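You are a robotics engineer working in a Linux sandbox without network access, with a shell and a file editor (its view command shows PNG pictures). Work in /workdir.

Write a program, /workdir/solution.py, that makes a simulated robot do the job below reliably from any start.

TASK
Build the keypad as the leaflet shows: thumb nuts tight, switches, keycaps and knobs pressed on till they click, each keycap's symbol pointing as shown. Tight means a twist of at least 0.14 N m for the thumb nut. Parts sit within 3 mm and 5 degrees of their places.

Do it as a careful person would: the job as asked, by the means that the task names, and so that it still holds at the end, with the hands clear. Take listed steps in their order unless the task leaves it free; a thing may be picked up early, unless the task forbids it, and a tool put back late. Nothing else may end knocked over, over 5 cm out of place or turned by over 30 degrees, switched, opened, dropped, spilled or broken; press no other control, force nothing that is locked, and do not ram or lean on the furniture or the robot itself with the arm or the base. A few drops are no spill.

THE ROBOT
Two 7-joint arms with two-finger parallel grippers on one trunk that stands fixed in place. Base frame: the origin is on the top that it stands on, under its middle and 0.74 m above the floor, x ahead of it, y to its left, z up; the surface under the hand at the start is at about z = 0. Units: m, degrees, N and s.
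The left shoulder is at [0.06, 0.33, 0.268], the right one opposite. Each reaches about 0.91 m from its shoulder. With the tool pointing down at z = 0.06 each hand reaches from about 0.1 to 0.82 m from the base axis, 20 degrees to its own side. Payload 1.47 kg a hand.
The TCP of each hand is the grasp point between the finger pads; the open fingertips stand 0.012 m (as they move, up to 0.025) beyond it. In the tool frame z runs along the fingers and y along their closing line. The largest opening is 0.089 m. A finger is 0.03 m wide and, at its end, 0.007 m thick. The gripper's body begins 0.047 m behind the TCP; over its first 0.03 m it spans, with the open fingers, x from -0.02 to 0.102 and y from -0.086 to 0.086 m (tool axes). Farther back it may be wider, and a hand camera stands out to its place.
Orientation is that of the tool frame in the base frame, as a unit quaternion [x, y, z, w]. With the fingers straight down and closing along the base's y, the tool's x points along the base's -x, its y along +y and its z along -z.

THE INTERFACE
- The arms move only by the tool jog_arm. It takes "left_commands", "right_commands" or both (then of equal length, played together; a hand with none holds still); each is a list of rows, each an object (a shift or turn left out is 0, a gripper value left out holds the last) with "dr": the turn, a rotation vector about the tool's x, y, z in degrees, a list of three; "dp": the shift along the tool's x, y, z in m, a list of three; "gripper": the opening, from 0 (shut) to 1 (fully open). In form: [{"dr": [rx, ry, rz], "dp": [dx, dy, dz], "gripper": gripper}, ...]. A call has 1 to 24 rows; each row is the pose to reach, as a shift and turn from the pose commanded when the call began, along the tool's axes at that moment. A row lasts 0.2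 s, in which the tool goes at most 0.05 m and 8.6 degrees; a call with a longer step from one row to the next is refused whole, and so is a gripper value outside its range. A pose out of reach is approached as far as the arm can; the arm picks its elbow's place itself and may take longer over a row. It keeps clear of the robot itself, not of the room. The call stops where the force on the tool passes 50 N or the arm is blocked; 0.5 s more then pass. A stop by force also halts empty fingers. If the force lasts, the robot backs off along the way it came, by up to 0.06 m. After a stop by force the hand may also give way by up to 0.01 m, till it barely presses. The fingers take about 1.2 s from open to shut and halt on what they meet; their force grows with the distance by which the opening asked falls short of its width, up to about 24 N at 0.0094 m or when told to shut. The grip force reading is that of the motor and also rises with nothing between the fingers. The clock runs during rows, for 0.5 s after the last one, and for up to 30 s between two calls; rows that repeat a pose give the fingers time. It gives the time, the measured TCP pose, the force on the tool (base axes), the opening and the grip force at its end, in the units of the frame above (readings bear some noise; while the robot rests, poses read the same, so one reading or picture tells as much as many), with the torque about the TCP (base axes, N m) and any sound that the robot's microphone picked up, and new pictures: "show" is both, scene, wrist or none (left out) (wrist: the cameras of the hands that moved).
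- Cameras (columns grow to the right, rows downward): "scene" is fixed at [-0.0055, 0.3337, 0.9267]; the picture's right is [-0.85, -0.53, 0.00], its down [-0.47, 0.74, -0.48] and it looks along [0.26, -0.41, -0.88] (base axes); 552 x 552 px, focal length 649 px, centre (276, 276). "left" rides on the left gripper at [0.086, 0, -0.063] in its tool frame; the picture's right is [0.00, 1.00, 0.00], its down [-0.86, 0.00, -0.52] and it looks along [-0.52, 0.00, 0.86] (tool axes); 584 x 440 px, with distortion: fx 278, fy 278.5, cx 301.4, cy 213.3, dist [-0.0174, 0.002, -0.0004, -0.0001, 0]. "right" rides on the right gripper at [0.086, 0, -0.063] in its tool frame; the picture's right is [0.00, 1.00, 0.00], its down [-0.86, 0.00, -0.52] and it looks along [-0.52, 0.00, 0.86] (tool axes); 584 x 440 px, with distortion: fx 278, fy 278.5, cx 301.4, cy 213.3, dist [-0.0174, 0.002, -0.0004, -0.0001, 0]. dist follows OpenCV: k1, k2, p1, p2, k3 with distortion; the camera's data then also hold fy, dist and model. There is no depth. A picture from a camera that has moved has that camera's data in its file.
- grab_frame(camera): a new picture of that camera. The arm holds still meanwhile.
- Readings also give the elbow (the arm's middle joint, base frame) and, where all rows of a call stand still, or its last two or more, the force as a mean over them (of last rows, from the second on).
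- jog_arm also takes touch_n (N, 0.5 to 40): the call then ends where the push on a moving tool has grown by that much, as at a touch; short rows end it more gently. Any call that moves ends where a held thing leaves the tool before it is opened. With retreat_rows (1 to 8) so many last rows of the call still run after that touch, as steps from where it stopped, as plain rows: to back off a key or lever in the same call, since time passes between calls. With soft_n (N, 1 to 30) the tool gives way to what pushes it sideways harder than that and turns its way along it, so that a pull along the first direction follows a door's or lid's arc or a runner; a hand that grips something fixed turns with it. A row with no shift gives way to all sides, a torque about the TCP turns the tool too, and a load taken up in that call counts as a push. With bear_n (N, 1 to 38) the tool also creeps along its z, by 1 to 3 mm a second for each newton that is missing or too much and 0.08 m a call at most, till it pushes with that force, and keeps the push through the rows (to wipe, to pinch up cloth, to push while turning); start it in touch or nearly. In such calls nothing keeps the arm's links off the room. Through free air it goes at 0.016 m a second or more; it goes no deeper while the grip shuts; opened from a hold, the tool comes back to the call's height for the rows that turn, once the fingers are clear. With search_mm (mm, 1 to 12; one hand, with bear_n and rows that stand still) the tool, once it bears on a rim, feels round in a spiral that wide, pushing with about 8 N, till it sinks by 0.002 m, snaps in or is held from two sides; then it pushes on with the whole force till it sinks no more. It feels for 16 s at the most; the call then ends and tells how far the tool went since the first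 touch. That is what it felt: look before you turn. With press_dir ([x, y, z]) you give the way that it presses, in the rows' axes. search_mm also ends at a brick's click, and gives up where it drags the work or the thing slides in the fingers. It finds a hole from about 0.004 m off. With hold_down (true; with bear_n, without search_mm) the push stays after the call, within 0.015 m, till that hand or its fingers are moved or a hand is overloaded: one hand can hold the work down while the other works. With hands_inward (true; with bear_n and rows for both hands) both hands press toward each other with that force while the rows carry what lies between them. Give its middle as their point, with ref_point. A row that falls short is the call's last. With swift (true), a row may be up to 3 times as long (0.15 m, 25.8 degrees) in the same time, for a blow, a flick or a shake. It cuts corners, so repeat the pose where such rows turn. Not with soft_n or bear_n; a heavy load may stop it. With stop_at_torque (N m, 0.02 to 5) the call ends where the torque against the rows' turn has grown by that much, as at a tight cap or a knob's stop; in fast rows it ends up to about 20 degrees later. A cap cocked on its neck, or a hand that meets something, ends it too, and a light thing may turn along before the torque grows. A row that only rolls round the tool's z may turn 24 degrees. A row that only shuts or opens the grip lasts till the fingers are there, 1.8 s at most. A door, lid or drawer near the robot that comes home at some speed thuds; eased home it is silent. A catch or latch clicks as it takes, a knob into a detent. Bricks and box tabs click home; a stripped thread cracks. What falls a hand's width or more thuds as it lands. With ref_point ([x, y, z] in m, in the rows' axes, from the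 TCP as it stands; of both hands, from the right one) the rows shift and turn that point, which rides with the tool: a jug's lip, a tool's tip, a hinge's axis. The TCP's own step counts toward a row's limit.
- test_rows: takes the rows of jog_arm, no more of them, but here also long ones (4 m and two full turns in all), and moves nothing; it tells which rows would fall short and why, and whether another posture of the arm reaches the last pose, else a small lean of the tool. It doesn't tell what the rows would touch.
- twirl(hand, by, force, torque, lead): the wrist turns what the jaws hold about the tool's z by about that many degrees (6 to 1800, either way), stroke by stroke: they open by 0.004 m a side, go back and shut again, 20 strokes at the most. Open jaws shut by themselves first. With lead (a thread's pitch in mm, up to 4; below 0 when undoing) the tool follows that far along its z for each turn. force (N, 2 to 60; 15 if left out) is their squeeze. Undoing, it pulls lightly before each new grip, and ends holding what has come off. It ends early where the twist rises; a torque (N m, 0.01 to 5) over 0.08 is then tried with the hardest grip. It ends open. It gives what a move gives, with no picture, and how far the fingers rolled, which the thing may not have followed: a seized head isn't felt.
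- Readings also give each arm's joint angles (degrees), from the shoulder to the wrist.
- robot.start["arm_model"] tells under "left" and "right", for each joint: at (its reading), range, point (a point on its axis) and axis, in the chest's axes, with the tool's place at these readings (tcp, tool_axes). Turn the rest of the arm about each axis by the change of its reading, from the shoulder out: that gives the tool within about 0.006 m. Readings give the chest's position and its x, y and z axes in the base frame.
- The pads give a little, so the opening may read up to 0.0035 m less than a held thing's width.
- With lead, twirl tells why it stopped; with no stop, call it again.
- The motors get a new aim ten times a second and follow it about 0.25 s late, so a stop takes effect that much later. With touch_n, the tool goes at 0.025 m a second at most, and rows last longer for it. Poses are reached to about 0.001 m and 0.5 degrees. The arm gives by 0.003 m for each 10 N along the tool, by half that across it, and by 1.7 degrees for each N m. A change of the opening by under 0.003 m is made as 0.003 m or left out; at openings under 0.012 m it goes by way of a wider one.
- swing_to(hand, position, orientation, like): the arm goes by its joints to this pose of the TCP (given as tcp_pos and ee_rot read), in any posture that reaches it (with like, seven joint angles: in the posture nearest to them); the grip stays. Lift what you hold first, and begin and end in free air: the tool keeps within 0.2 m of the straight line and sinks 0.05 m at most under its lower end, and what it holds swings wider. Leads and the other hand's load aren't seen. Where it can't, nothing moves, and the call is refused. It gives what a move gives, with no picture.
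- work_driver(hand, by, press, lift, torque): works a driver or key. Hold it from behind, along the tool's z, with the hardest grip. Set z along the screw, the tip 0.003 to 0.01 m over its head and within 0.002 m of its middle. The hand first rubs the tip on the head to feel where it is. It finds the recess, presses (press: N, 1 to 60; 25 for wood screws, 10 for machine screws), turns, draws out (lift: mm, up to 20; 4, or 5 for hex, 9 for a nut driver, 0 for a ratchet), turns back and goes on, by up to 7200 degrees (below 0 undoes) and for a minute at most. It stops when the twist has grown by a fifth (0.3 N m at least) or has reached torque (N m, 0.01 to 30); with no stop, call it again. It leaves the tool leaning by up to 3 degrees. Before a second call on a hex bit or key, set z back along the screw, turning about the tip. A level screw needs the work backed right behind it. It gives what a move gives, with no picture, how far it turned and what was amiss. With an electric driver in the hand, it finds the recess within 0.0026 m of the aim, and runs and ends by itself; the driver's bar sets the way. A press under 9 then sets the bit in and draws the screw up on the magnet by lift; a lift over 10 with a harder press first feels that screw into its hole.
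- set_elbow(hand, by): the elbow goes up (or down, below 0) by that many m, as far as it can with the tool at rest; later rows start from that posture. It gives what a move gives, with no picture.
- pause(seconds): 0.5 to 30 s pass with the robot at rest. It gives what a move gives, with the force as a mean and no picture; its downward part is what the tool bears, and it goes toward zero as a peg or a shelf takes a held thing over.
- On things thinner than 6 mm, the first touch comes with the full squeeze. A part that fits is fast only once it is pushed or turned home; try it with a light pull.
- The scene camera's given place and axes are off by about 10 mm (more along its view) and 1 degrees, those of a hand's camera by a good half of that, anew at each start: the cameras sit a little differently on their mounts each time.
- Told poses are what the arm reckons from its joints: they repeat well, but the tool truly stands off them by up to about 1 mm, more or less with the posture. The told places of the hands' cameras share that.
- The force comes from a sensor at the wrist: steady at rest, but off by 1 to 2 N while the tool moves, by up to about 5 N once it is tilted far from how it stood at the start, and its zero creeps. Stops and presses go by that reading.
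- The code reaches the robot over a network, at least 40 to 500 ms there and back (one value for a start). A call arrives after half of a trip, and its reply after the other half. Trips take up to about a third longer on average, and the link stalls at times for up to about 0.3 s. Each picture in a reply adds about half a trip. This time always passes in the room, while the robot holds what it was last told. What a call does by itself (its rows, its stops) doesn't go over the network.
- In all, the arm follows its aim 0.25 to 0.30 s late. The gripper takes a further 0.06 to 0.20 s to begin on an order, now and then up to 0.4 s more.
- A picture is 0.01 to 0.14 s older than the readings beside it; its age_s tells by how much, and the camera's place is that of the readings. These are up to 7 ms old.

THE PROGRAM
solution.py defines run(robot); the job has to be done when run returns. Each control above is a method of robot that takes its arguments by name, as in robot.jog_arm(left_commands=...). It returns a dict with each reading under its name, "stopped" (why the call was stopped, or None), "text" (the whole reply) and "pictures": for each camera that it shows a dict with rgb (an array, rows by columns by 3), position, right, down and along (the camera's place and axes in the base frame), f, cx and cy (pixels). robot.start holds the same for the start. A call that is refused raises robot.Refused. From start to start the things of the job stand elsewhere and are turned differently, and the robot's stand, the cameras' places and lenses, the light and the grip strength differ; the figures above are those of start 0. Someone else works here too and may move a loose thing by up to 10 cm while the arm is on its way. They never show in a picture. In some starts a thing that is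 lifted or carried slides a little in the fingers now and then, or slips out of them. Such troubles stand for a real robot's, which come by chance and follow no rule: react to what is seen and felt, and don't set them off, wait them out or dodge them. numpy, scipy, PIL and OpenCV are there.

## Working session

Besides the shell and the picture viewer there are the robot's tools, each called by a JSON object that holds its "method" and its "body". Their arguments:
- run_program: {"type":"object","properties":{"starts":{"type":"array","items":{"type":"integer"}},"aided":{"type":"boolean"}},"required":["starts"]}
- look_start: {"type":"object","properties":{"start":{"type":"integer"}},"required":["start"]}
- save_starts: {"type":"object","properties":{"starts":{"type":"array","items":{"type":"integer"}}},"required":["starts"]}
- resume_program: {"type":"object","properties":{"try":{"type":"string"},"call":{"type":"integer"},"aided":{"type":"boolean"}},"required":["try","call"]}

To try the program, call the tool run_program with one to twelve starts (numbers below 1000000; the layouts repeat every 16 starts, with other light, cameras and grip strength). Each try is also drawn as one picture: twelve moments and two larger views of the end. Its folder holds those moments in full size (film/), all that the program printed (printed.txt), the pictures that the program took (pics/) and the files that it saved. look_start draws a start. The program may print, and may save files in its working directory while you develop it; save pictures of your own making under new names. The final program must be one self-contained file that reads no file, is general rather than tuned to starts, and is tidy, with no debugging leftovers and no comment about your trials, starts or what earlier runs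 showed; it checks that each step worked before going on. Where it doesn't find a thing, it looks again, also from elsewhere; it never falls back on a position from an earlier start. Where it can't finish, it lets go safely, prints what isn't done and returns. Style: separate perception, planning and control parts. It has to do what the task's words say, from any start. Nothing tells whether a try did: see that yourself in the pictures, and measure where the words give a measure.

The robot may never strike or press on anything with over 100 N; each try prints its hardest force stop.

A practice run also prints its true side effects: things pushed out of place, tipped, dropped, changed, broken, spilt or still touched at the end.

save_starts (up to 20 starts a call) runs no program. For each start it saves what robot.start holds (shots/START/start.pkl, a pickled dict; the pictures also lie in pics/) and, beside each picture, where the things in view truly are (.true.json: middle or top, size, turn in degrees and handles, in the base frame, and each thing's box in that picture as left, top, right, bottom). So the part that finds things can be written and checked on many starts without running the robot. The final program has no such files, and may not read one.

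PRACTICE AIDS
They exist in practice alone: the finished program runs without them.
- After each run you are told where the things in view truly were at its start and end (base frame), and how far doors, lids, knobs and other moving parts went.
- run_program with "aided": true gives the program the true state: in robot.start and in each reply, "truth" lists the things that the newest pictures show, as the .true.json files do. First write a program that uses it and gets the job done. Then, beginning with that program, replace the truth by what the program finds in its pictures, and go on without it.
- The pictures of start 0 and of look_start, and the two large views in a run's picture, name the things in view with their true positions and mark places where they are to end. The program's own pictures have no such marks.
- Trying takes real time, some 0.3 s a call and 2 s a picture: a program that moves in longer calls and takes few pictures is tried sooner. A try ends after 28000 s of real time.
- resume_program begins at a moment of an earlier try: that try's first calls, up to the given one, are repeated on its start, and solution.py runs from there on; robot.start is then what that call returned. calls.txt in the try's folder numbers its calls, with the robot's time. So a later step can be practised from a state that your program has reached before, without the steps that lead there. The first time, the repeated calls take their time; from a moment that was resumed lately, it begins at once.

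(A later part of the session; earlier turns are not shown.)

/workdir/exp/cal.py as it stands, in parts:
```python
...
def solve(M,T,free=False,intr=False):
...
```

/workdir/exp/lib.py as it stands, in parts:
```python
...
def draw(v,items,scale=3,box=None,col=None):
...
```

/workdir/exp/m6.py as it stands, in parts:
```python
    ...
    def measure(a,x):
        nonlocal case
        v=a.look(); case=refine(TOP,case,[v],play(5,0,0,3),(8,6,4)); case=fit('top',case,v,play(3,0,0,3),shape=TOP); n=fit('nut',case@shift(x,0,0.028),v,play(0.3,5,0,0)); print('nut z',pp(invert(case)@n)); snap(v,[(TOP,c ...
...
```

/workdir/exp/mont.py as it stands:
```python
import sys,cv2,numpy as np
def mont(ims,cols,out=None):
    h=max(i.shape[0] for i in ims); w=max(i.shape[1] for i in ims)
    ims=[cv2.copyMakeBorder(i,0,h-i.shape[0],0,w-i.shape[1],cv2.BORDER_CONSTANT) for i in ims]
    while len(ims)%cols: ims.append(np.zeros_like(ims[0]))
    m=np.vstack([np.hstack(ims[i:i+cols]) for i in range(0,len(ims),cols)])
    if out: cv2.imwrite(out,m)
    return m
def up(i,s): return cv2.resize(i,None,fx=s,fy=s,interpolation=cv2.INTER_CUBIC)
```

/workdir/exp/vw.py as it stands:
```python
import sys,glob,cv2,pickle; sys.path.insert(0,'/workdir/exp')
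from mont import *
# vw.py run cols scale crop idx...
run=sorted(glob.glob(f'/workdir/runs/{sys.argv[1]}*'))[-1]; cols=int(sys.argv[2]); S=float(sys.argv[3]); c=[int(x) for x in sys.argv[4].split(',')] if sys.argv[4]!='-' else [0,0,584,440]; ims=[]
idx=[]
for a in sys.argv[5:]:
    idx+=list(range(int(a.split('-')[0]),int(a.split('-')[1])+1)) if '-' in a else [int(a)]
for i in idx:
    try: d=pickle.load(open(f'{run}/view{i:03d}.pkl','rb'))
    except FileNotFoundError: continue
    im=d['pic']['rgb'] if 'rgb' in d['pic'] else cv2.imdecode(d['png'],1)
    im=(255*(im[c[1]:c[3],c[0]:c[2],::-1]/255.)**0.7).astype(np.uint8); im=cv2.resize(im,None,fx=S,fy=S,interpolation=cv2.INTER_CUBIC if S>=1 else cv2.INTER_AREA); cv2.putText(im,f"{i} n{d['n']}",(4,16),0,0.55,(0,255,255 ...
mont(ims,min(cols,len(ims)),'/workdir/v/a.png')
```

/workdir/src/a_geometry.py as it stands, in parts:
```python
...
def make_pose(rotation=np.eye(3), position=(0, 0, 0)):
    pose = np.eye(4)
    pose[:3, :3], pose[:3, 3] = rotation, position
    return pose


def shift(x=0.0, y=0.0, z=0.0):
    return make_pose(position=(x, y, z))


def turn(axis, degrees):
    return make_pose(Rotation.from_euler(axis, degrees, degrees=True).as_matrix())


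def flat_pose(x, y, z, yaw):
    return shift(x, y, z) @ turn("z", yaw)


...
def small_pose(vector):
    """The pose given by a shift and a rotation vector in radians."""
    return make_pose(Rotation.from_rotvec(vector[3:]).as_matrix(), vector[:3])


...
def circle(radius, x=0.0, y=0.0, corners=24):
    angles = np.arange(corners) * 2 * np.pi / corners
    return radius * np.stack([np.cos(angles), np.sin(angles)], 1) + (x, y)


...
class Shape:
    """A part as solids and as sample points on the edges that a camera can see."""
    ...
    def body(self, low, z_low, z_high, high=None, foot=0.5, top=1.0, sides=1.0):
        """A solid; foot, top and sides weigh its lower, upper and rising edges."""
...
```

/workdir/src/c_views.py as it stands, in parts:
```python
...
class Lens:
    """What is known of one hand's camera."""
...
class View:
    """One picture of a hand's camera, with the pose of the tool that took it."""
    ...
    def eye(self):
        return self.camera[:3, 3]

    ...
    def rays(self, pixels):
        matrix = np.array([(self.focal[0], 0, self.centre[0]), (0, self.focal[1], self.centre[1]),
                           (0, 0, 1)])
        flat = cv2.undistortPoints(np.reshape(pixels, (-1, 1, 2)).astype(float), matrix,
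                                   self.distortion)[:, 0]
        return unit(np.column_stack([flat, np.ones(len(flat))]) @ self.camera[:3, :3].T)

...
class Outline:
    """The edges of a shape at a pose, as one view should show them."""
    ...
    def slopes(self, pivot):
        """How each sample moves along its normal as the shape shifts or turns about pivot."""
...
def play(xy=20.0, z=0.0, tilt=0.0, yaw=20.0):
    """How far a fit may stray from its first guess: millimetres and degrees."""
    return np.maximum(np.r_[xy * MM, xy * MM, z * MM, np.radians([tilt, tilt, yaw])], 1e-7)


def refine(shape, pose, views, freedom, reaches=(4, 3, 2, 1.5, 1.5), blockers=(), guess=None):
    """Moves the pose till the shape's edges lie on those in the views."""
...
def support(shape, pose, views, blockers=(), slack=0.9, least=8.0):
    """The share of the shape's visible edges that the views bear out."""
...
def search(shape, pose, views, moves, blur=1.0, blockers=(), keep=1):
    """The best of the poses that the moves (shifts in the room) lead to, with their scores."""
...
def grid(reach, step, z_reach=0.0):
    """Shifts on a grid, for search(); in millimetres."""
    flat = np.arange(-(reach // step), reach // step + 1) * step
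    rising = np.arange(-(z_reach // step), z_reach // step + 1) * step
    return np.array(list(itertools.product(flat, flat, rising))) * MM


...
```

```bash
cd /workdir && cat exp/m1.py exp/m2.py exp/m3.py exp/m4.py exp/m6.py exp/m7.py exp/m9.py
```

```text
def run(robot):
    robot=Spy(robot); arms={h:Arm(robot,h) for h in HANDS}; a=arms['left']; r=arms['right']; WT=truth_of(robot,'weight')[0]; CT=truth_of(robot,'case')[0]
    r.travel(tool_pose((0.3,-0.5,0.3),240))
    V=[]
    for p,yaw in [((0.36,0.25,0.22),30),((0.24,0.14,0.22),100),((0.22,0.22,0.24),180)]:
        a.travel(tool_pose(p,yaw)); V.append(a.look())
    print('cal',calibrate_mount(V))
    t=CT; case=flat_pose(*t['centre'][:2],0,t['yaw']); t=WT; weight=flat_pose(*t['centre'][:2],0,t['yaw'])
    a.travel(look_pose(case[:3,3],0.2,-89,15)); v=a.look(); case=refine(SHAPES['case'],case,[v],play(z=1)); print('case',pp(case),support(SHAPES['case'],case,[v])); snap(v,[(SHAPES['case'],case)],'case')
    # weight
    yaw=t['yaw']
    a.travel(tool_pose((*weight[:2,3],0.10),yaw)); a.grip(0.045); v=a.look()
    weight=refine(SHAPES['weight'],weight,[v],play()); print('weight',pp(weight),support(SHAPES['weight'],weight,[v]))
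    a.move(tool_pose((*weight[:2,3],0.05),yaw_of(weight))); v2=a.look()
    w2=refine(SHAPES['weight'],weight,[v2],play()); print('weight',pp(w2),support(SHAPES['weight'],w2,[v2])); snap(v2,[(SHAPES['weight'],w2)],'w')
    weight=refine(SHAPES['weight'],weight,[v,v2],play(z=2)); print('weight both',pp(weight))
    z=0.004+tip_reach(0.026)
    a.move(tool_pose((*w2[:2,3],z),yaw_of(w2))); say(a,'down'); a.grip(0); say(a,'grip')
    held=invert(a.pose)@w2
    v=a.look(); h=refine(SHAPES['weight'],a.pose@held,[v],play(5,0,0,5)); print('in grip',pp(h),pp(w2)); held=invert(a.pose)@h
    a.move(shift(z=0.05)@a.aim); say(a,'lift')
    v=a.look(); h=refine(SHAPES['weight'],a.pose@held,[v],play(5,3,5,5)); print('lifted',pp(invert(a.pose@held)@h)); snap(v,[(SHAPES['weight'],h)],'held')
    checkpoint(robot,arms,'w',case=case,held=held)
    goal=case@shift(z=0.020)
    a.travel(shift(z=0.035)@goal@invert(held)); 
    for dz in (0.010,0.003):
        a.move(shift(z=dz)@goal@invert(held)); say(a,'hover'); v=a.look()
        h=refine(SHAPES['weight'],a.pose@held,[v],play(5,0,0,5)); print('held change',pp(invert(a.pose@held)@h),support(SHAPES['weight'],h,[v])); held=invert(a.pose)@h
        v.hide_behind(SHAPES['weight'],h)
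        c=refine(SHAPES['case'],case,[v],play(5,0,0,3)); print('case change',pp(invert(case)@c),support(SHAPES['case'],c,[v])); case=c; goal=case@shift(z=0.020)
        v.blockers=v.blockers[:4]; snap(v,[(SHAPES['weight'],h),(SHAPES['case'],case)],'hover',3)
    a.move(shift(z=-0.008)@goal@invert(held),step=0.002,touch_n=3); say(a,'touch'); print('part',pp(invert(case)@a.pose@held))
    v=a.look(); snap(v,[(SHAPES['case'],case)],'in')
    a.grip(0.036); say(a,'open'); a.move(shift(z=0.08)@a.aim); v=a.look()
    c=refine(SHAPES['case'],case,[v],play(5,0,0,3)); print('case change',pp(invert(case)@c))
    w=refine(SHAPES['weight'],c@shift(z=0.0105),[v],play(2,2,2,3)); print('weight in case',pp(invert(c)@w)); snap(v,[(SHAPES['case'],c)],'done',3)
    checkpoint(robot,arms,'w2',case=c)
def run(robot):
    robot=Spy(robot); arms={h:Arm(robot,h) for h in HANDS}; a=arms['left']; r=arms['right']
    r.travel(tool_pose((0.2,-0.65,0.3),120))
    a.travel(tool_pose((0.35,0.33,0.15),180))
    def test(a,T):
        path=arc_path(a.hand,a.aim,shift(z=0.13)@T); path=path[2::3]+[shift(z=0.13)@T,shift(z=0.06)@T,T]
        rep=robot.test_rows(**a.rows(path)); return rep['text']
    for az in (-45,):
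      for wr in (20,90,180):
        for lean in (0,15,30):
            s=''
            for rad in (0.10,0.12,0.14,0.16,0.18,0.20,0.22,0.24,0.60,0.65,0.70,0.75):
                p=SHOULDERS['left']+rad*np.array([np.cos(np.radians(az)),np.sin(np.radians(az))])
                T=shift(*p,0.022)@turn('z',az)@turn('y',lean if rad<0.5 else -lean)@turn('z',wr)@FINGERS_DOWN
                t=test(a,T); s+='o' if 'every row' in t else 'B' if 'body' in t else 'A' if 'other arm' in t else 'x'
            print(az,wr,lean,s)
    for yaw in (0,90,180,270):
        print('yaw',yaw)
        for x in np.arange(0.0,0.21,0.04):
            s=''
            for y in np.arange(0.16,-0.34,-0.04):
                T=tool_pose((x,y,0.022),yaw); t=test(a,T); s+='o' if 'every row' in t else 'B' if 'body' in t else 'A' if 'other arm' in t else 'x'
            print(round(x,2),s)
    print(robot.start['arm_model']['left'])
def run(robot):
    robot=Spy(robot); arms={h:Arm(robot,h) for h in HANDS}; a=arms['left']
    case=restore(arms,'010_start10/ck_w2.pkl')['case']
    board=flat_pose(0.161,0.061,0,-126); plate=flat_pose(0.435,-0.205,0.014,-90)
    # board by its shafts
    G=shift(0.044,0,0.008+tip_reach(0.038))@FINGERS_DOWN
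    a.travel(shift(z=0.09)@board@G); a.grip(0.056); v=a.look(); board=fit('board',board,v,play(5,2,2,5))
    a.move(shift(z=0.03)@board@G); v=a.look(); board=fit('board',board,v,play(5,2,2,5)); snap(v,[(SHAPES['board'],board)],'board')
    a.move(board@G,touch_n=4); say(a,'down'); a.grip(0); say(a,'grip'); v=a.look(); board=fit('board',board,v,play(5,2,2,5)); held=invert(a.pose)@board
    a.move(shift(z=0.06)@a.aim); say(a,'lift'); v=a.look(); held=invert(a.pose)@fit('board',a.pose@held,v,play(5,3,5,5)); snap(v,[(SHAPES['board'],a.pose@held)],'held')
    def put(kind,held,case,zseat,hide):
        a.travel(case@shift(0,0.0,0.09)@invert(held))
        a.move(case@shift(0,-0.045,0.05)@invert(held)); v=a.look(); held=invert(a.pose)@fit(kind,a.pose@held,v,play(5,3,5,5))
        v.hide_behind(SHAPES[kind],a.pose@held); case=fit('case',case,v,play(5,1,0,3),shape=hide); snap(v,[(hide,case)],'beside',3)
        a.move(case@shift(0,0,0.046)@invert(held)); a.move(case@shift(0,0,0.038)@invert(held)); say(a,'hover'); v=a.look(); h=fit(kind,a.pose@held,v,play(5,3,5,5)); print('rel',pp(invert(case)@h)); snap(v,[(SHAPES[kind],h)],'hover',3)
        a.move(case@shift(0,0,zseat-0.003)@invert(held),step=0.003,touch_n=3); say(a,'touch'); print('part',pp(invert(case)@a.pose@held))
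        v=a.look(); h=fit(kind,a.pose@held,v,play(5,3,5,5)); print('rel',pp(invert(case)@h)); snap(v,[(SHAPES[kind],h)],'in',3)
        a.grip(a.opening+0.012); say(a,'open'); a.move(shift(z=0.06)@a.aim); v=a.look()
        h=fit(kind,case@shift(z=zseat),v,play(5,3,5,5)); snap(v,[(SHAPES[kind],h)],'done',3)
        return case
    case=put('board',held,case,0.020,SHAPES['case'])
    checkpoint(robot,arms,'board',case=case)
    G=shift(0,0,-0.0015+tip_reach(0.058))@FINGERS_DOWN
    a.travel(shift(z=0.07)@plate@G); a.grip(0.074); v=a.look(); plate=fit('plate',plate,v,play(5,2,2,5))
    a.move(shift(z=0.025)@plate@G); v=a.look(); plate=fit('plate',plate,v,play(5,2,2,5)); snap(v,[(SHAPES['plate'],plate)],'plate')
    a.move(plate@G,touch_n=4); say(a,'down'); a.grip(0); say(a,'grip'); v=a.look(); plate=fit('plate',plate,v,play(5,2,2,5)); held=invert(a.pose)@plate
    a.move(shift(z=0.06)@a.aim); say(a,'lift'); v=a.look(); held=invert(a.pose)@fit('plate',a.pose@held,v,play(5,3,5,5)); snap(v,[(SHAPES['plate'],a.pose@held)],'held')
    both=case_shape(); both.edges=both.edges[(np.abs(both.edges[:,0])>0.045)|(np.abs(both.edges[:,1])>0.028)]
    case=put('plate',held,case,0.024,both)
    checkpoint(robot,arms,'plate',case=case)
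def run(robot):
    robot=Spy(robot); arms={h:Arm(robot,h) for h in HANDS}; a=arms['left']
    case=restore(arms,'011_start10/ck_plate.pkl')['case']; TOP=top_shape()
    held=pick(a,'nut',flat_pose(0.197,-0.084,0,-90),0.002,0.021,0)
    goal=lambda z: case@shift(-0.084,0,z)@turn('z',180)@invert(held)
    a.travel(goal(0.07)); a.move(goal(0.041)); v=a.look(); held=invert(a.pose)@fit('nut',a.pose@held,v,play(3,0,0,0))
    v.hide_behind(SHAPES['nut'],a.pose@held); case=fit('top',case,v,play(3,1,0,2),shape=TOP); snap(v,[(TOP,case)],'hover',3)
    a.move(goal(0.026),step=0.002,touch_n=3); say(a,'touch'); print('part',pp(invert(case)@a.pose@held))
    v=a.look(); snap(v,[(SHAPES['nut'],a.pose@held)],'on',3)
    checkpoint(robot,arms,'nut_on',case=case,held=held)
    for i in range(3):
        a.reply=robot.twirl(hand='left',by=720,force=15,torque=0.18,lead=0.8); a.aim=a.pose; say(a,'twirl'); print([t for t in a.reply.get('truth',[]) if 'nut' in t['name'] or 'case' in t['name']], list(a.reply))
        v=a.look(); snap(v,[(TOP,case)],'twirl',3); print([(t['centre'],t['yaw'],t['tilt']) for t in robot.truth if 'nut' in t['name'] or 'case' in t['name']])
def run(robot):
    robot=Spy(robot); arms={h:Arm(robot,h) for h in HANDS}; a=arms['left']; r=arms['right']
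    case=restore(arms,'012_start10/ck_nut_on.pkl')['case']; TOP=top_shape()
    def tr(): print('  T',[(t['name'][-5:],t['centre'],t['yaw'],t['tilt'],t['foot_top_z']) for t in robot.truth if 'nut' in t['name'] or 'case' in t['name'] or 'plate' in t['name']])
    def twirl(a,by,**kw):
        a.reply=robot.twirl(hand=a.hand,by=by,lead=0.8,**kw); a.aim,a.aim_samples=a.pose,1; say(a,'twirl'); print('heading',heading(a.pose)); tr()
    def measure(a,x):
        nonlocal case
        v=a.look(); case=refine(TOP,case,[v],play(5,0,0,3),(8,6,4)); case=fit('top',case,v,play(3,0,0,3),shape=TOP); n=fit('nut',case@shift(x,0,0.028),v,play(0.3,5,0,0)); print('nut z',pp(invert(case)@n)); snap(v,[(TOP,case),(SHAPES['nut'],n)],'nut',3)
    print('heading',heading(a.pose))
    twirl(a,1440,force=15); measure(a,-0.084)
    a.move(shift(z=0.1)@a.aim); a.travel(tool_pose((0.3,0.4,0.25),120))
    V=[]
    for p,yaw in [((0.36,-0.25,0.22),-30),((0.24,-0.14,0.22),-100),((0.22,-0.22,0.24),180)]:
        r.travel(tool_pose(p,yaw)); V.append(r.look())
    print('cal',calibrate_mount(V))
    held=pick(r,'nut',flat_pose(0.219,-0.315,0,180),0.001,0.021,0,15,0.009); a=r
    goal=lambda z: case@shift(0.084,0,z)@turn('z',-90)@invert(held)
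    a.travel(goal(0.07)); a.move(goal(0.041)); v=a.look(); held=invert(a.pose)@fit('nut',a.pose@held,v,play(3,0,0,0))
    v.hide_behind(SHAPES['nut'],a.pose@held); case=fit('top',case,v,play(3,1,0,2),shape=TOP); snap(v,[(TOP,case)],'hover',3)
    a.move(goal(0.026),step=0.002,touch_n=3); say(a,'touch'); print('part',pp(invert(case)@a.pose@held))
    a.grip(0.032); a.move(shift(z=0.02)@a.aim); tr()
    G=lambda x,z: case@shift(x,0,z+tip_reach(0.022))@turn('z',-90)@FINGERS_DOWN
    a.move(G(0.084,0.05)); measure(a,0.084); a.move(G(0.084,0.034)); say(a,'regrip')
    twirl(a,1440,force=15); measure(a,0.084)
    checkpoint(robot,arms,'loose',case=case)
    twirl(a,1000,force=15); measure(a,0.084)
    a.move(shift(z=0.04)@a.aim); a.travel(G(-0.084,0.07)); measure(a,-0.084); a.move(G(-0.084,0.030))
    twirl(a,1000,force=15); measure(a,-0.084)
    twirl(a,1000,force=15,torque=0.2); measure(a,-0.084)
    a.move(shift(z=0.04)@a.aim); a.travel(G(0.084,0.07)); measure(a,0.084); a.move(G(0.084,0.029))
    twirl(a,1000,force=15,torque=0.2); measure(a,0.084)
    a.move(shift(z=0.04)@a.aim); a.travel(G(-0.084,0.07)); measure(a,-0.084); a.move(G(-0.084,0.029))
    twirl(a,1000,force=15,torque=0.2); measure(a,-0.084)
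    checkpoint(robot,arms,'tight',case=case)
def run(robot):
    robot=Spy(robot); arms={h:Arm(robot,h) for h in HANDS}; a=arms['left']
    case=restore(arms,'011_start10/ck_plate.pkl')['case']; TOP=top_shape()
    def tr(n): print('  T',[(t['centre'],t['yaw'],t['tilt'],t['foot_top_z']) for t in robot.truth if n in t['name'] and np.hypot(t['centre'][0]-.304,t['centre'][1]+.13)<0.07])
    def take(kind,pose,z_tip,width):
        G=lambda p: tool_pose((*p[:2,3],z_tip+tip_reach(width)),yaw_of(p)); fr=play(5,0,0,0 if kind in('nut','knob') else 5)
        a.travel(shift(z=0.05)@G(pose)@shift(-0.07)); a.grip(width+0.012); v1=a.look(); pose=fit(kind,pose,v1,fr,'top')
        a.move(shift(z=0.02)@G(pose)); v=a.look(); pose=refine(SHAPES[kind],pose,[v1,v],fr+play(0,2,0,0)); print('   both',pp(pose))
        a.move(G(pose),touch_n=4); a.grip(0); brief(a,'grip'); v=a.look(); p2=fit(kind,pose,v,fr,'grip'); held=invert(a.pose)@p2
        a.move(shift(z=0.06)@a.aim); return held
    def put(kind,held,xy,z_seat,z_hover,off,name,bear=20):
        nonlocal case
        goal=lambda z: case@shift((xy[0]+off[0])*MM,(xy[1]+off[1])*MM,z)@invert(held)
        a.travel(goal(0.075)); a.move(goal(z_hover)); v=a.look(); fit(kind,a.pose@held,v,play(3,0,0,0 if kind=='knob' else 3),'hover')
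        v.hide_behind(SHAPES[kind],a.pose@held); case=fit('top',case,v,play(3,1,0,2),shape=TOP)
        a.move(goal(z_seat-0.001),step=0.002,touch_n=3); brief(a,'touch'); print('part',pp(invert(case)@a.pose@held))
        a.follow([a.aim]*10,bear_n=bear,**({'search_mm':3} if any(off) else {})); a.aim=a.pose; brief(a,'bear'); print('part',pp(invert(case)@a.pose@held))
        v=a.look(); fit(kind,a.pose@held,v,play(3,3,0,0),'pressed'); snap(v,[(SHAPES[kind],a.pose@held)],kind,3)
        a.grip(a.opening+0.008); brief(a,'open'); a.move(shift(z=0.05)@a.aim); v=a.look(); tr(name); case=fit('top',case,v,play(3,0,0,2),shape=TOP)
        p=fit(kind,case@shift(xy[0]*MM,xy[1]*MM,z_seat),v,play(0.3,4,0,0),'seated')
    for (x,y,yaw),xy,off in [((0.264,0.062,-88),KEYS[0],(0,0)),((0.29,0.018,-114),KEYS[1],(1.5,1)),((0.267,0.152,-89),KEYS[3],(0,0))]:
        put('switch',take('switch',flat_pose(x,y,0,yaw),0.0065,0.015),xy,0.022,0.034,off,'switch')
    checkpoint(robot,arms,'sw',case=case)
    put('purple',take('purple',flat_pose(0.366,-0.213,0,-155),0.002,0.018),KEYS[0],0.033,0.043,(0,0),'keycap')
    put('knob',take('knob',flat_pose(0.139,-0.117,0,-150),0.004,0.018),SHAFTS[0],0.028,0.045,(0,0),'knob')
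    checkpoint(robot,arms,'kn',case=case)
def run(robot):
    robot=Spy(robot); arms={h:Arm(robot,h) for h in HANDS}; a=arms['left']
    case=restore(arms,'015_start10/ck_sw.pkl')['case']; TOP=top_shape()
    def tr(n): print('  T',[(t['centre'],t['yaw'],t['tilt'],t['foot_top_z']) for t in robot.truth if n in t['name'] and np.hypot(t['centre'][0]-.304,t['centre'][1]+.13)<0.07])
    def take(kind,pose,z_tip,width):
        G=lambda p: tool_pose((*p[:2,3],z_tip+tip_reach(width)),yaw_of(p)); fr=play(5,0,0,0 if kind in('nut','knob') else 5)
        a.travel(shift(z=0.05)@G(pose)@shift(-0.07)); a.grip(width+0.012); v1=a.look(); pose=fit(kind,pose,v1,fr,'top')
        a.move(shift(z=0.02)@G(pose)); v=a.look(); pose=refine(SHAPES[kind],pose,[v1,v],fr+play(0,2,0,0)); print('   both',pp(pose))
        a.move(G(pose),touch_n=4); a.grip(0); brief(a,'grip'); v=a.look(); p2=fit(kind,pose,v,fr,'grip'); held=invert(a.pose)@p2
        a.move(shift(z=0.06)@a.aim); return held
    def put(kind,held,xy,z_seat,z_hover,off,name,bear=20):
        nonlocal case
        goal=lambda z: case@shift((xy[0]+off[0])*MM,(xy[1]+off[1])*MM,z)@invert(held)
        a.travel(goal(0.075)); a.move(goal(z_hover)); v=a.look(); fit(kind,a.pose@held,v,play(3,0,0,0 if kind=='knob' else 3),'hover')
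        v.hide_behind(SHAPES[kind],a.pose@held); case=fit('top',case,v,play(3,1,0,2),shape=TOP)
        a.move(goal(z_seat-0.001),step=0.002,touch_n=3); brief(a,'touch'); print('part',pp(invert(case)@a.pose@held))
        for k,b in enumerate((6,10,14,18,22,26)):
            a.follow([a.aim]*8,bear_n=b,**({'search_mm':3} if any(off) and k==1 else {})); a.aim=a.pose; brief(a,'bear %d'%b); print('part',pp(invert(case)@a.pose@held))
            if 'heard' in a.reply['text']: break
        v=a.look(); fit(kind,a.pose@held,v,play(3,3,0,0),'pressed'); snap(v,[(SHAPES[kind],a.pose@held)],kind,3)
        a.grip(a.opening+0.008); brief(a,'open'); a.move(shift(z=0.05)@a.aim); v=a.look(); tr(name); case=fit('top',case,v,play(3,0,0,2),shape=TOP)
        p=fit(kind,case@shift(xy[0]*MM,xy[1]*MM,z_seat),v,play(0.3,4,0,0),'seated')
    put('purple',take('purple',flat_pose(0.366,-0.213,0,-155),0.002,0.018),KEYS[1],0.029,0.043,(0,0),'keycap')
    put('blue',take('blue',flat_pose(0.107,-0.061,0,154),0.002,0.018),KEYS[3],0.029,0.043,(1.2,1.0),'keycap')
    put('knob',take('knob',flat_pose(0.139,-0.117,0,-150),0.004,0.018),SHAFTS[0],0.028,0.045,(0,0),'knob')
    checkpoint(robot,arms,'kn',case=case)
```

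View /workdir/start0/pics/000_scene.png

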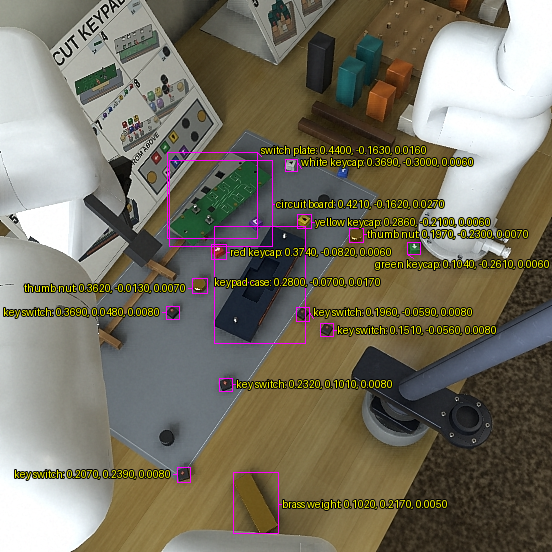

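```bash
cd /workdir && python3 exp/vw.py 020 4 2 180,130,420,370 4 5 7 8 10 11 13 14 16 17 19 20 && cp v/a.png v/b.png && python3 exp/vw.py 020 4 2 180,130,420,370 22 23 25 26 28 29 31 32 34 35 37 38; grep -n "view" runs/020_start10/printed.txt | cut -c1-330
```

```text
8:switch 0 view 4 {'name': 'key switch', 'centre': [0.376, 0.195, 0.008], 'size': [0.016, 0.016, 0.015], 'yaw': -120.0, 'tilt': 0, 'foot_top_z': [0.0, 0.015]}
9:switch 0 view 5 {'name': 'key switch', 'centre': [0.376, 0.195, 0.008], 'size': [0.016, 0.016, 0.015], 'yaw': -120.0, 'tilt': 0, 'foot_top_z': [0.0, 0.015]}
16:switch 1 view 7 {'name': 'key switch', 'centre': [0.374, 0.194, 0.008], 'size': [0.016, 0.016, 0.015], 'yaw': -121.0, 'tilt': 74, 'foot_top_z': [-0.001, 0.018]}
17:switch 1 view 8 {'name': 'key switch', 'centre': [0.374, 0.194, 0.008], 'size': [0.016, 0.016, 0.015], 'yaw': -121.0, 'tilt': 74, 'foot_top_z': [-0.001, 0.018]}
24:switch 2 view 10 {'name': 'key switch', 'centre': [0.376, 0.195, 0.007], 'size': [0.016, 0.016, 0.015], 'yaw': 59.0, 'tilt': 144, 'foot_top_z': [-0.004, 0.018]}
25:switch 2 view 11 {'name': 'key switch', 'centre': [0.376, 0.195, 0.007], 'size': [0.016, 0.016, 0.015], 'yaw': 59.0, 'tilt': 144, 'foot_top_z': [-0.004, 0.018]}
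32:keycap 0 view 13 None
33:keycap 0 view 14 None
40:keycap 1 view 16 None
41:keycap 1 view 17 None
48:keycap 2 view 19 None
49:keycap 2 view 20 None
56:nut 0 view 22 {'name': 'thumb nut', 'centre': [0.286, 0.246, 0.007], 'size': [0.021, 0.022, 0.013], 'yaw': -168.0, 'tilt': 0, 'foot_top_z': [0.0, 0.013]}
57:nut 0 view 23 {'name': 'thumb nut', 'centre': [0.286, 0.246, 0.007], 'size': [0.021, 0.022, 0.013], 'yaw': -168.0, 'tilt': 0, 'foot_top_z': [0.0, 0.013]}
64:nut 1 view 25 {'name': 'thumb nut', 'centre': [0.289, 0.244, 0.011], 'size': [0.021, 0.022, 0.013], 'yaw': 150.0, 'tilt': 90, 'foot_top_z': [-0.004, 0.026]}
65:nut 1 view 26 {'name': 'thumb nut', 'centre': [0.289, 0.244, 0.011], 'size': [0.021, 0.022, 0.013], 'yaw': 150.0, 'tilt': 90, 'foot_top_z': [-0.004, 0.026]}
72:nut 2 view 28 {'name': 'thumb nut', 'centre': [0.28, 0.233, 0.007], 'size': [0.021, 0.022, 0.013], 'yaw': 74.0, 'tilt': 180, 'foot_top_z': [0.0, 0.013]}
73:nut 2 view 29 {'name': 'thumb nut', 'centre': [0.28, 0.233, 0.007], 'size': [0.021, 0.022, 0.013], 'yaw': 74.0, 'tilt': 180, 'foot_top_z': [0.0, 0.013]}
80:knob 0 view 31 None
81:knob 0 view 32 None
88:knob 1 view 34 None
89:knob 1 view 35 None
96:knob 2 view 37 None
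97:knob 2 view 38 None
```

View /workdir/v/b.png

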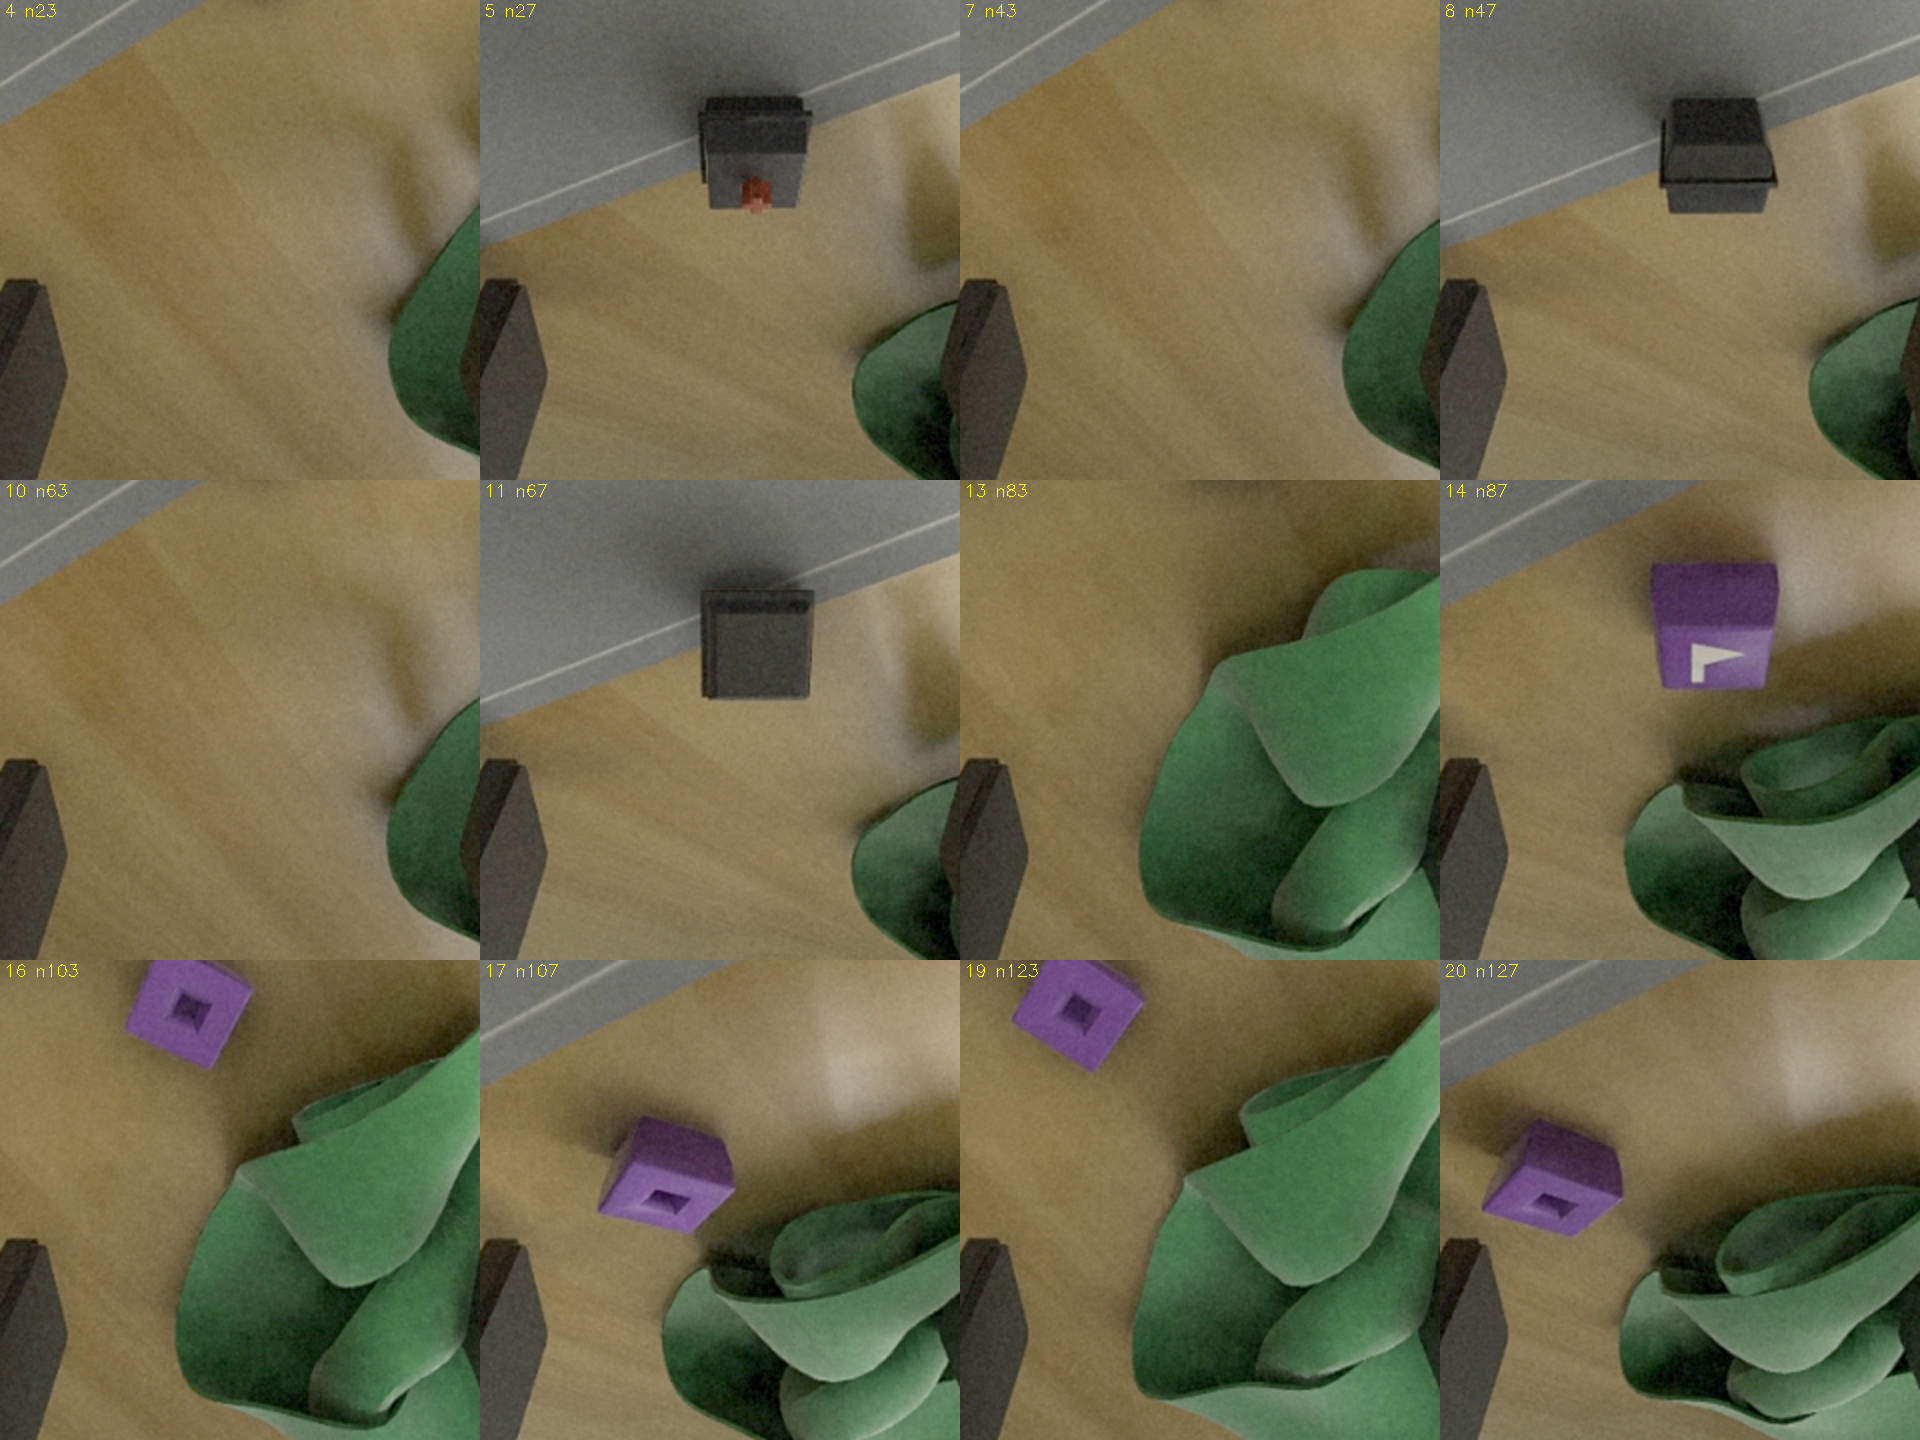

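View /workdir/v/a.png

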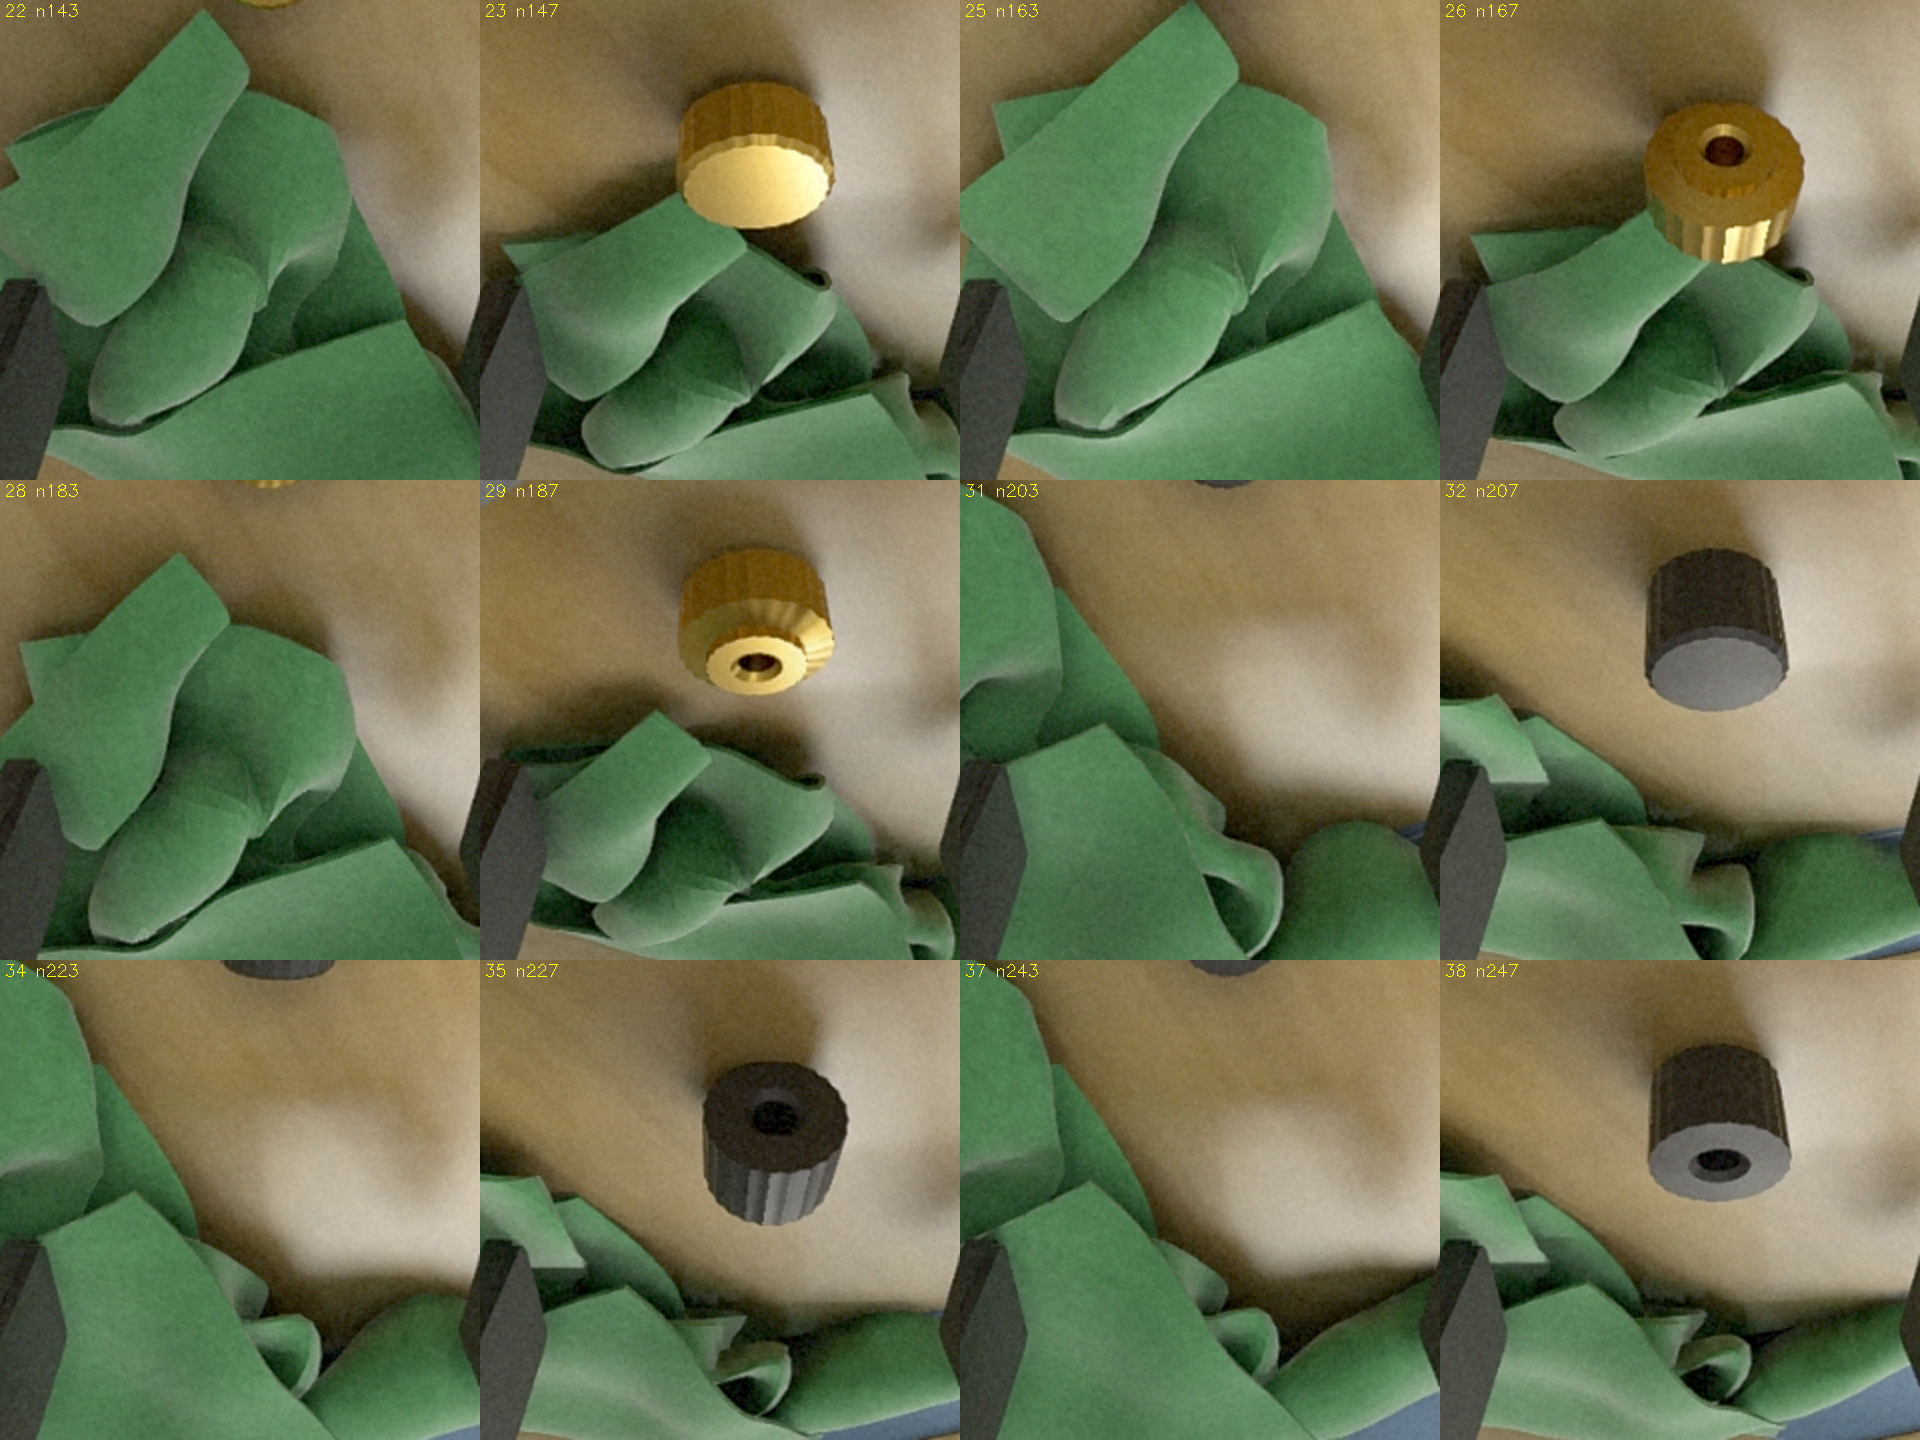

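```bash
cd /workdir && cat exp/mont.py && cat > exp/geo4.py <<'EOF'
from lib import *
def load(run,i,lens=None):
    d=pickle.load(open(f'/workdir/runs/{run}/view{i:03d}.pkl','rb')); l=lens or Lens(); l.mount=d['mount']
    v=View(d['pic'],l,d['tool'],d['opening']); v.truth=d['truth']; return v
def lathe(profile,foot=0.5):
    s=Shape(1)
    for i,((r0,z0),(r1,z1)) in enumerate(zip(profile,profile[1:])):
        s.body(circle(r0,corners=32),z0,z1,circle(r1,corners=32),foot=foot if i==0 else 0,top=1.0,sides=1.0)
    return s
def joint(make,p,groups,iters=10,free=None,prior=1.0):
    p=np.array(p,float); p0=p.copy()
    for it in range(iters):
        reach=[4,3,3,2,2,1.5][min(it,5)]
        n=len(p)+6*len(groups); A=np.zeros((n,n)); b=np.zeros(n); A[:len(p),:len(p)]+=np.eye(len(p))*0.3/prior**2; b[:len(p)]-=0.3/prior**2*(p-p0)
        sh=make(p); dsh=[make(p+0.02*np.eye(len(p))[k]) for k in range(len(p))]
        for g,G in enumerate(groups):
            sl=slice(len(p)+6*g,len(p)+6*g+6); A[sl,sl]+=np.diag(0.3/G['play']**2)
            for v in G['views']:
                o=Outline(v,sh,G['pose']); off,cl=o.measure(reach); w=o.weights*cl/(1+(off/(0.3*reach))**2)
                J=np.zeros((len(off),n)); J[:,sl]=o.slopes(G['pose'][:3,3])
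                for k,d in enumerate(dsh):
                    dist=np.linalg.norm(d.edges[None,:,:3]-o.local[:,None],axis=2); j=dist.argmin(1); dl=d.edges[j,:3]-o.local; dl[dist.min(1)>0.06e-3]=0
                    J[:,k]=np.sum(J[:,sl][:,:3]*(dl@G['pose'][:3,:3].T),1)/0.02
                A+=J.T@(J*w[:,None]); b+=J.T@(w*off)
        x=np.linalg.solve(A,b); p+=x[:len(p)]
        for g,G in enumerate(groups):
            st=small_pose(x[len(p)+6*g:len(p)+6*g+6]); G['pose']=make_pose(st[:3,:3]@G['pose'][:3,:3],G['pose'][:3,3]+st[:3,3])
    return p
if __name__=='__main__':
    R='020_start10'; L=lambda *I:[load(R,i) for i in I]
    def start(sh,pose,V,fr):
        pose=search(sh,pose,V,grid(10,1,2))[0][1]; return refine(sh,pose,V,fr)
    nut=lambda p: lathe([(p[0],0),(p[0],p[1]),(p[2],p[3]),(p[2],p[4]),(p[5],13)])
    p=[7,1.5,10.8,4,12,10]; sh=nut(p); fr=play(5,2,0,0)
    groups=[dict(views=L(22,23),pose=flat_pose(.286,.246,0,0),play=fr),dict(views=L(28,29),pose=flat_pose(.28,.233,.013,0)@turn('x',180),play=fr)]
    for G in groups: G['pose']=start(sh,G['pose'],G['views'],fr)
    V=L(25,26); best=max(((support(sh,q,V),q) for yaw in range(0,360,15) for q in [start(sh,flat_pose(.289,.244,.011,yaw)@turn('x',90)@shift(z=-.0065),V,play(5,2,0,10))]),key=lambda t:t[0]); groups.append(dict(views=V,pose=best[1],play=play(5,2,2,10)))
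    p=joint(nut,p,groups); print('nut',p,[G['pose'][:3,3]*1e3 for G in groups]); ims=[draw(v,[(nut(p),G['pose'])],3,(330,330)) for G in groups for v in G['views']]
    knob=lambda p: lathe([(p[0],0),(p[0],p[1]),(p[2],16)])
    p=[9.8,15,9]; sh=knob(p); groups=[]
    def at(v,px,z):
        r=v.rays(np.array([px],float))[0]; return v.eye+r*(z-v.eye[2])/r[2]
    V=L(31,32); c=at(V[1],(180+277/2,130+150/2),.008); groups.append(dict(views=V,pose=start(sh,flat_pose(*c[:2],0,0),V,fr),play=fr))
    V=L(37,38); c=at(V[1],(180+279/2,130+160/2),.008); groups.append(dict(views=V,pose=start(sh,flat_pose(*c[:2],.016,0)@turn('x',180),V,fr),play=fr))
    p=joint(knob,p,groups); print('knob',p,[G['pose'][:3,3]*1e3 for G in groups]); ims+=[draw(v,[(knob(p),G['pose'])],3,(330,330)) for G in groups for v in G['views']]
    mont(ims,5,'/workdir/v/a.png')
EOF
cd exp && python3 geo4.py
```

```text
import sys,cv2,numpy as np
def mont(ims,cols,out=None):
    h=max(i.shape[0] for i in ims); w=max(i.shape[1] for i in ims)
    ims=[cv2.copyMakeBorder(i,0,h-i.shape[0],0,w-i.shape[1],cv2.BORDER_CONSTANT) for i in ims]
    while len(ims)%cols: ims.append(np.zeros_like(ims[0]))
    m=np.vstack([np.hstack(ims[i:i+cols]) for i in range(0,len(ims),cols)])
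    if out: cv2.imwrite(out,m)
    return m
def up(i,s): return cv2.resize(i,None,fx=s,fy=s,interpolation=cv2.INTER_CUBIC)
nut [ 6.94  0.   10.9   2.95 11.98  9.92] [array([285.74, 245.8 ,   0.19]), array([279.85, 232.83,  13.37]), array([285.13, 238.69,  10.7 ])]
knob [ 9.87 14.97  8.89] [array([249.57, 289.45,  -0.55]), array([250.37, 291.3 ,  16.18])]
```

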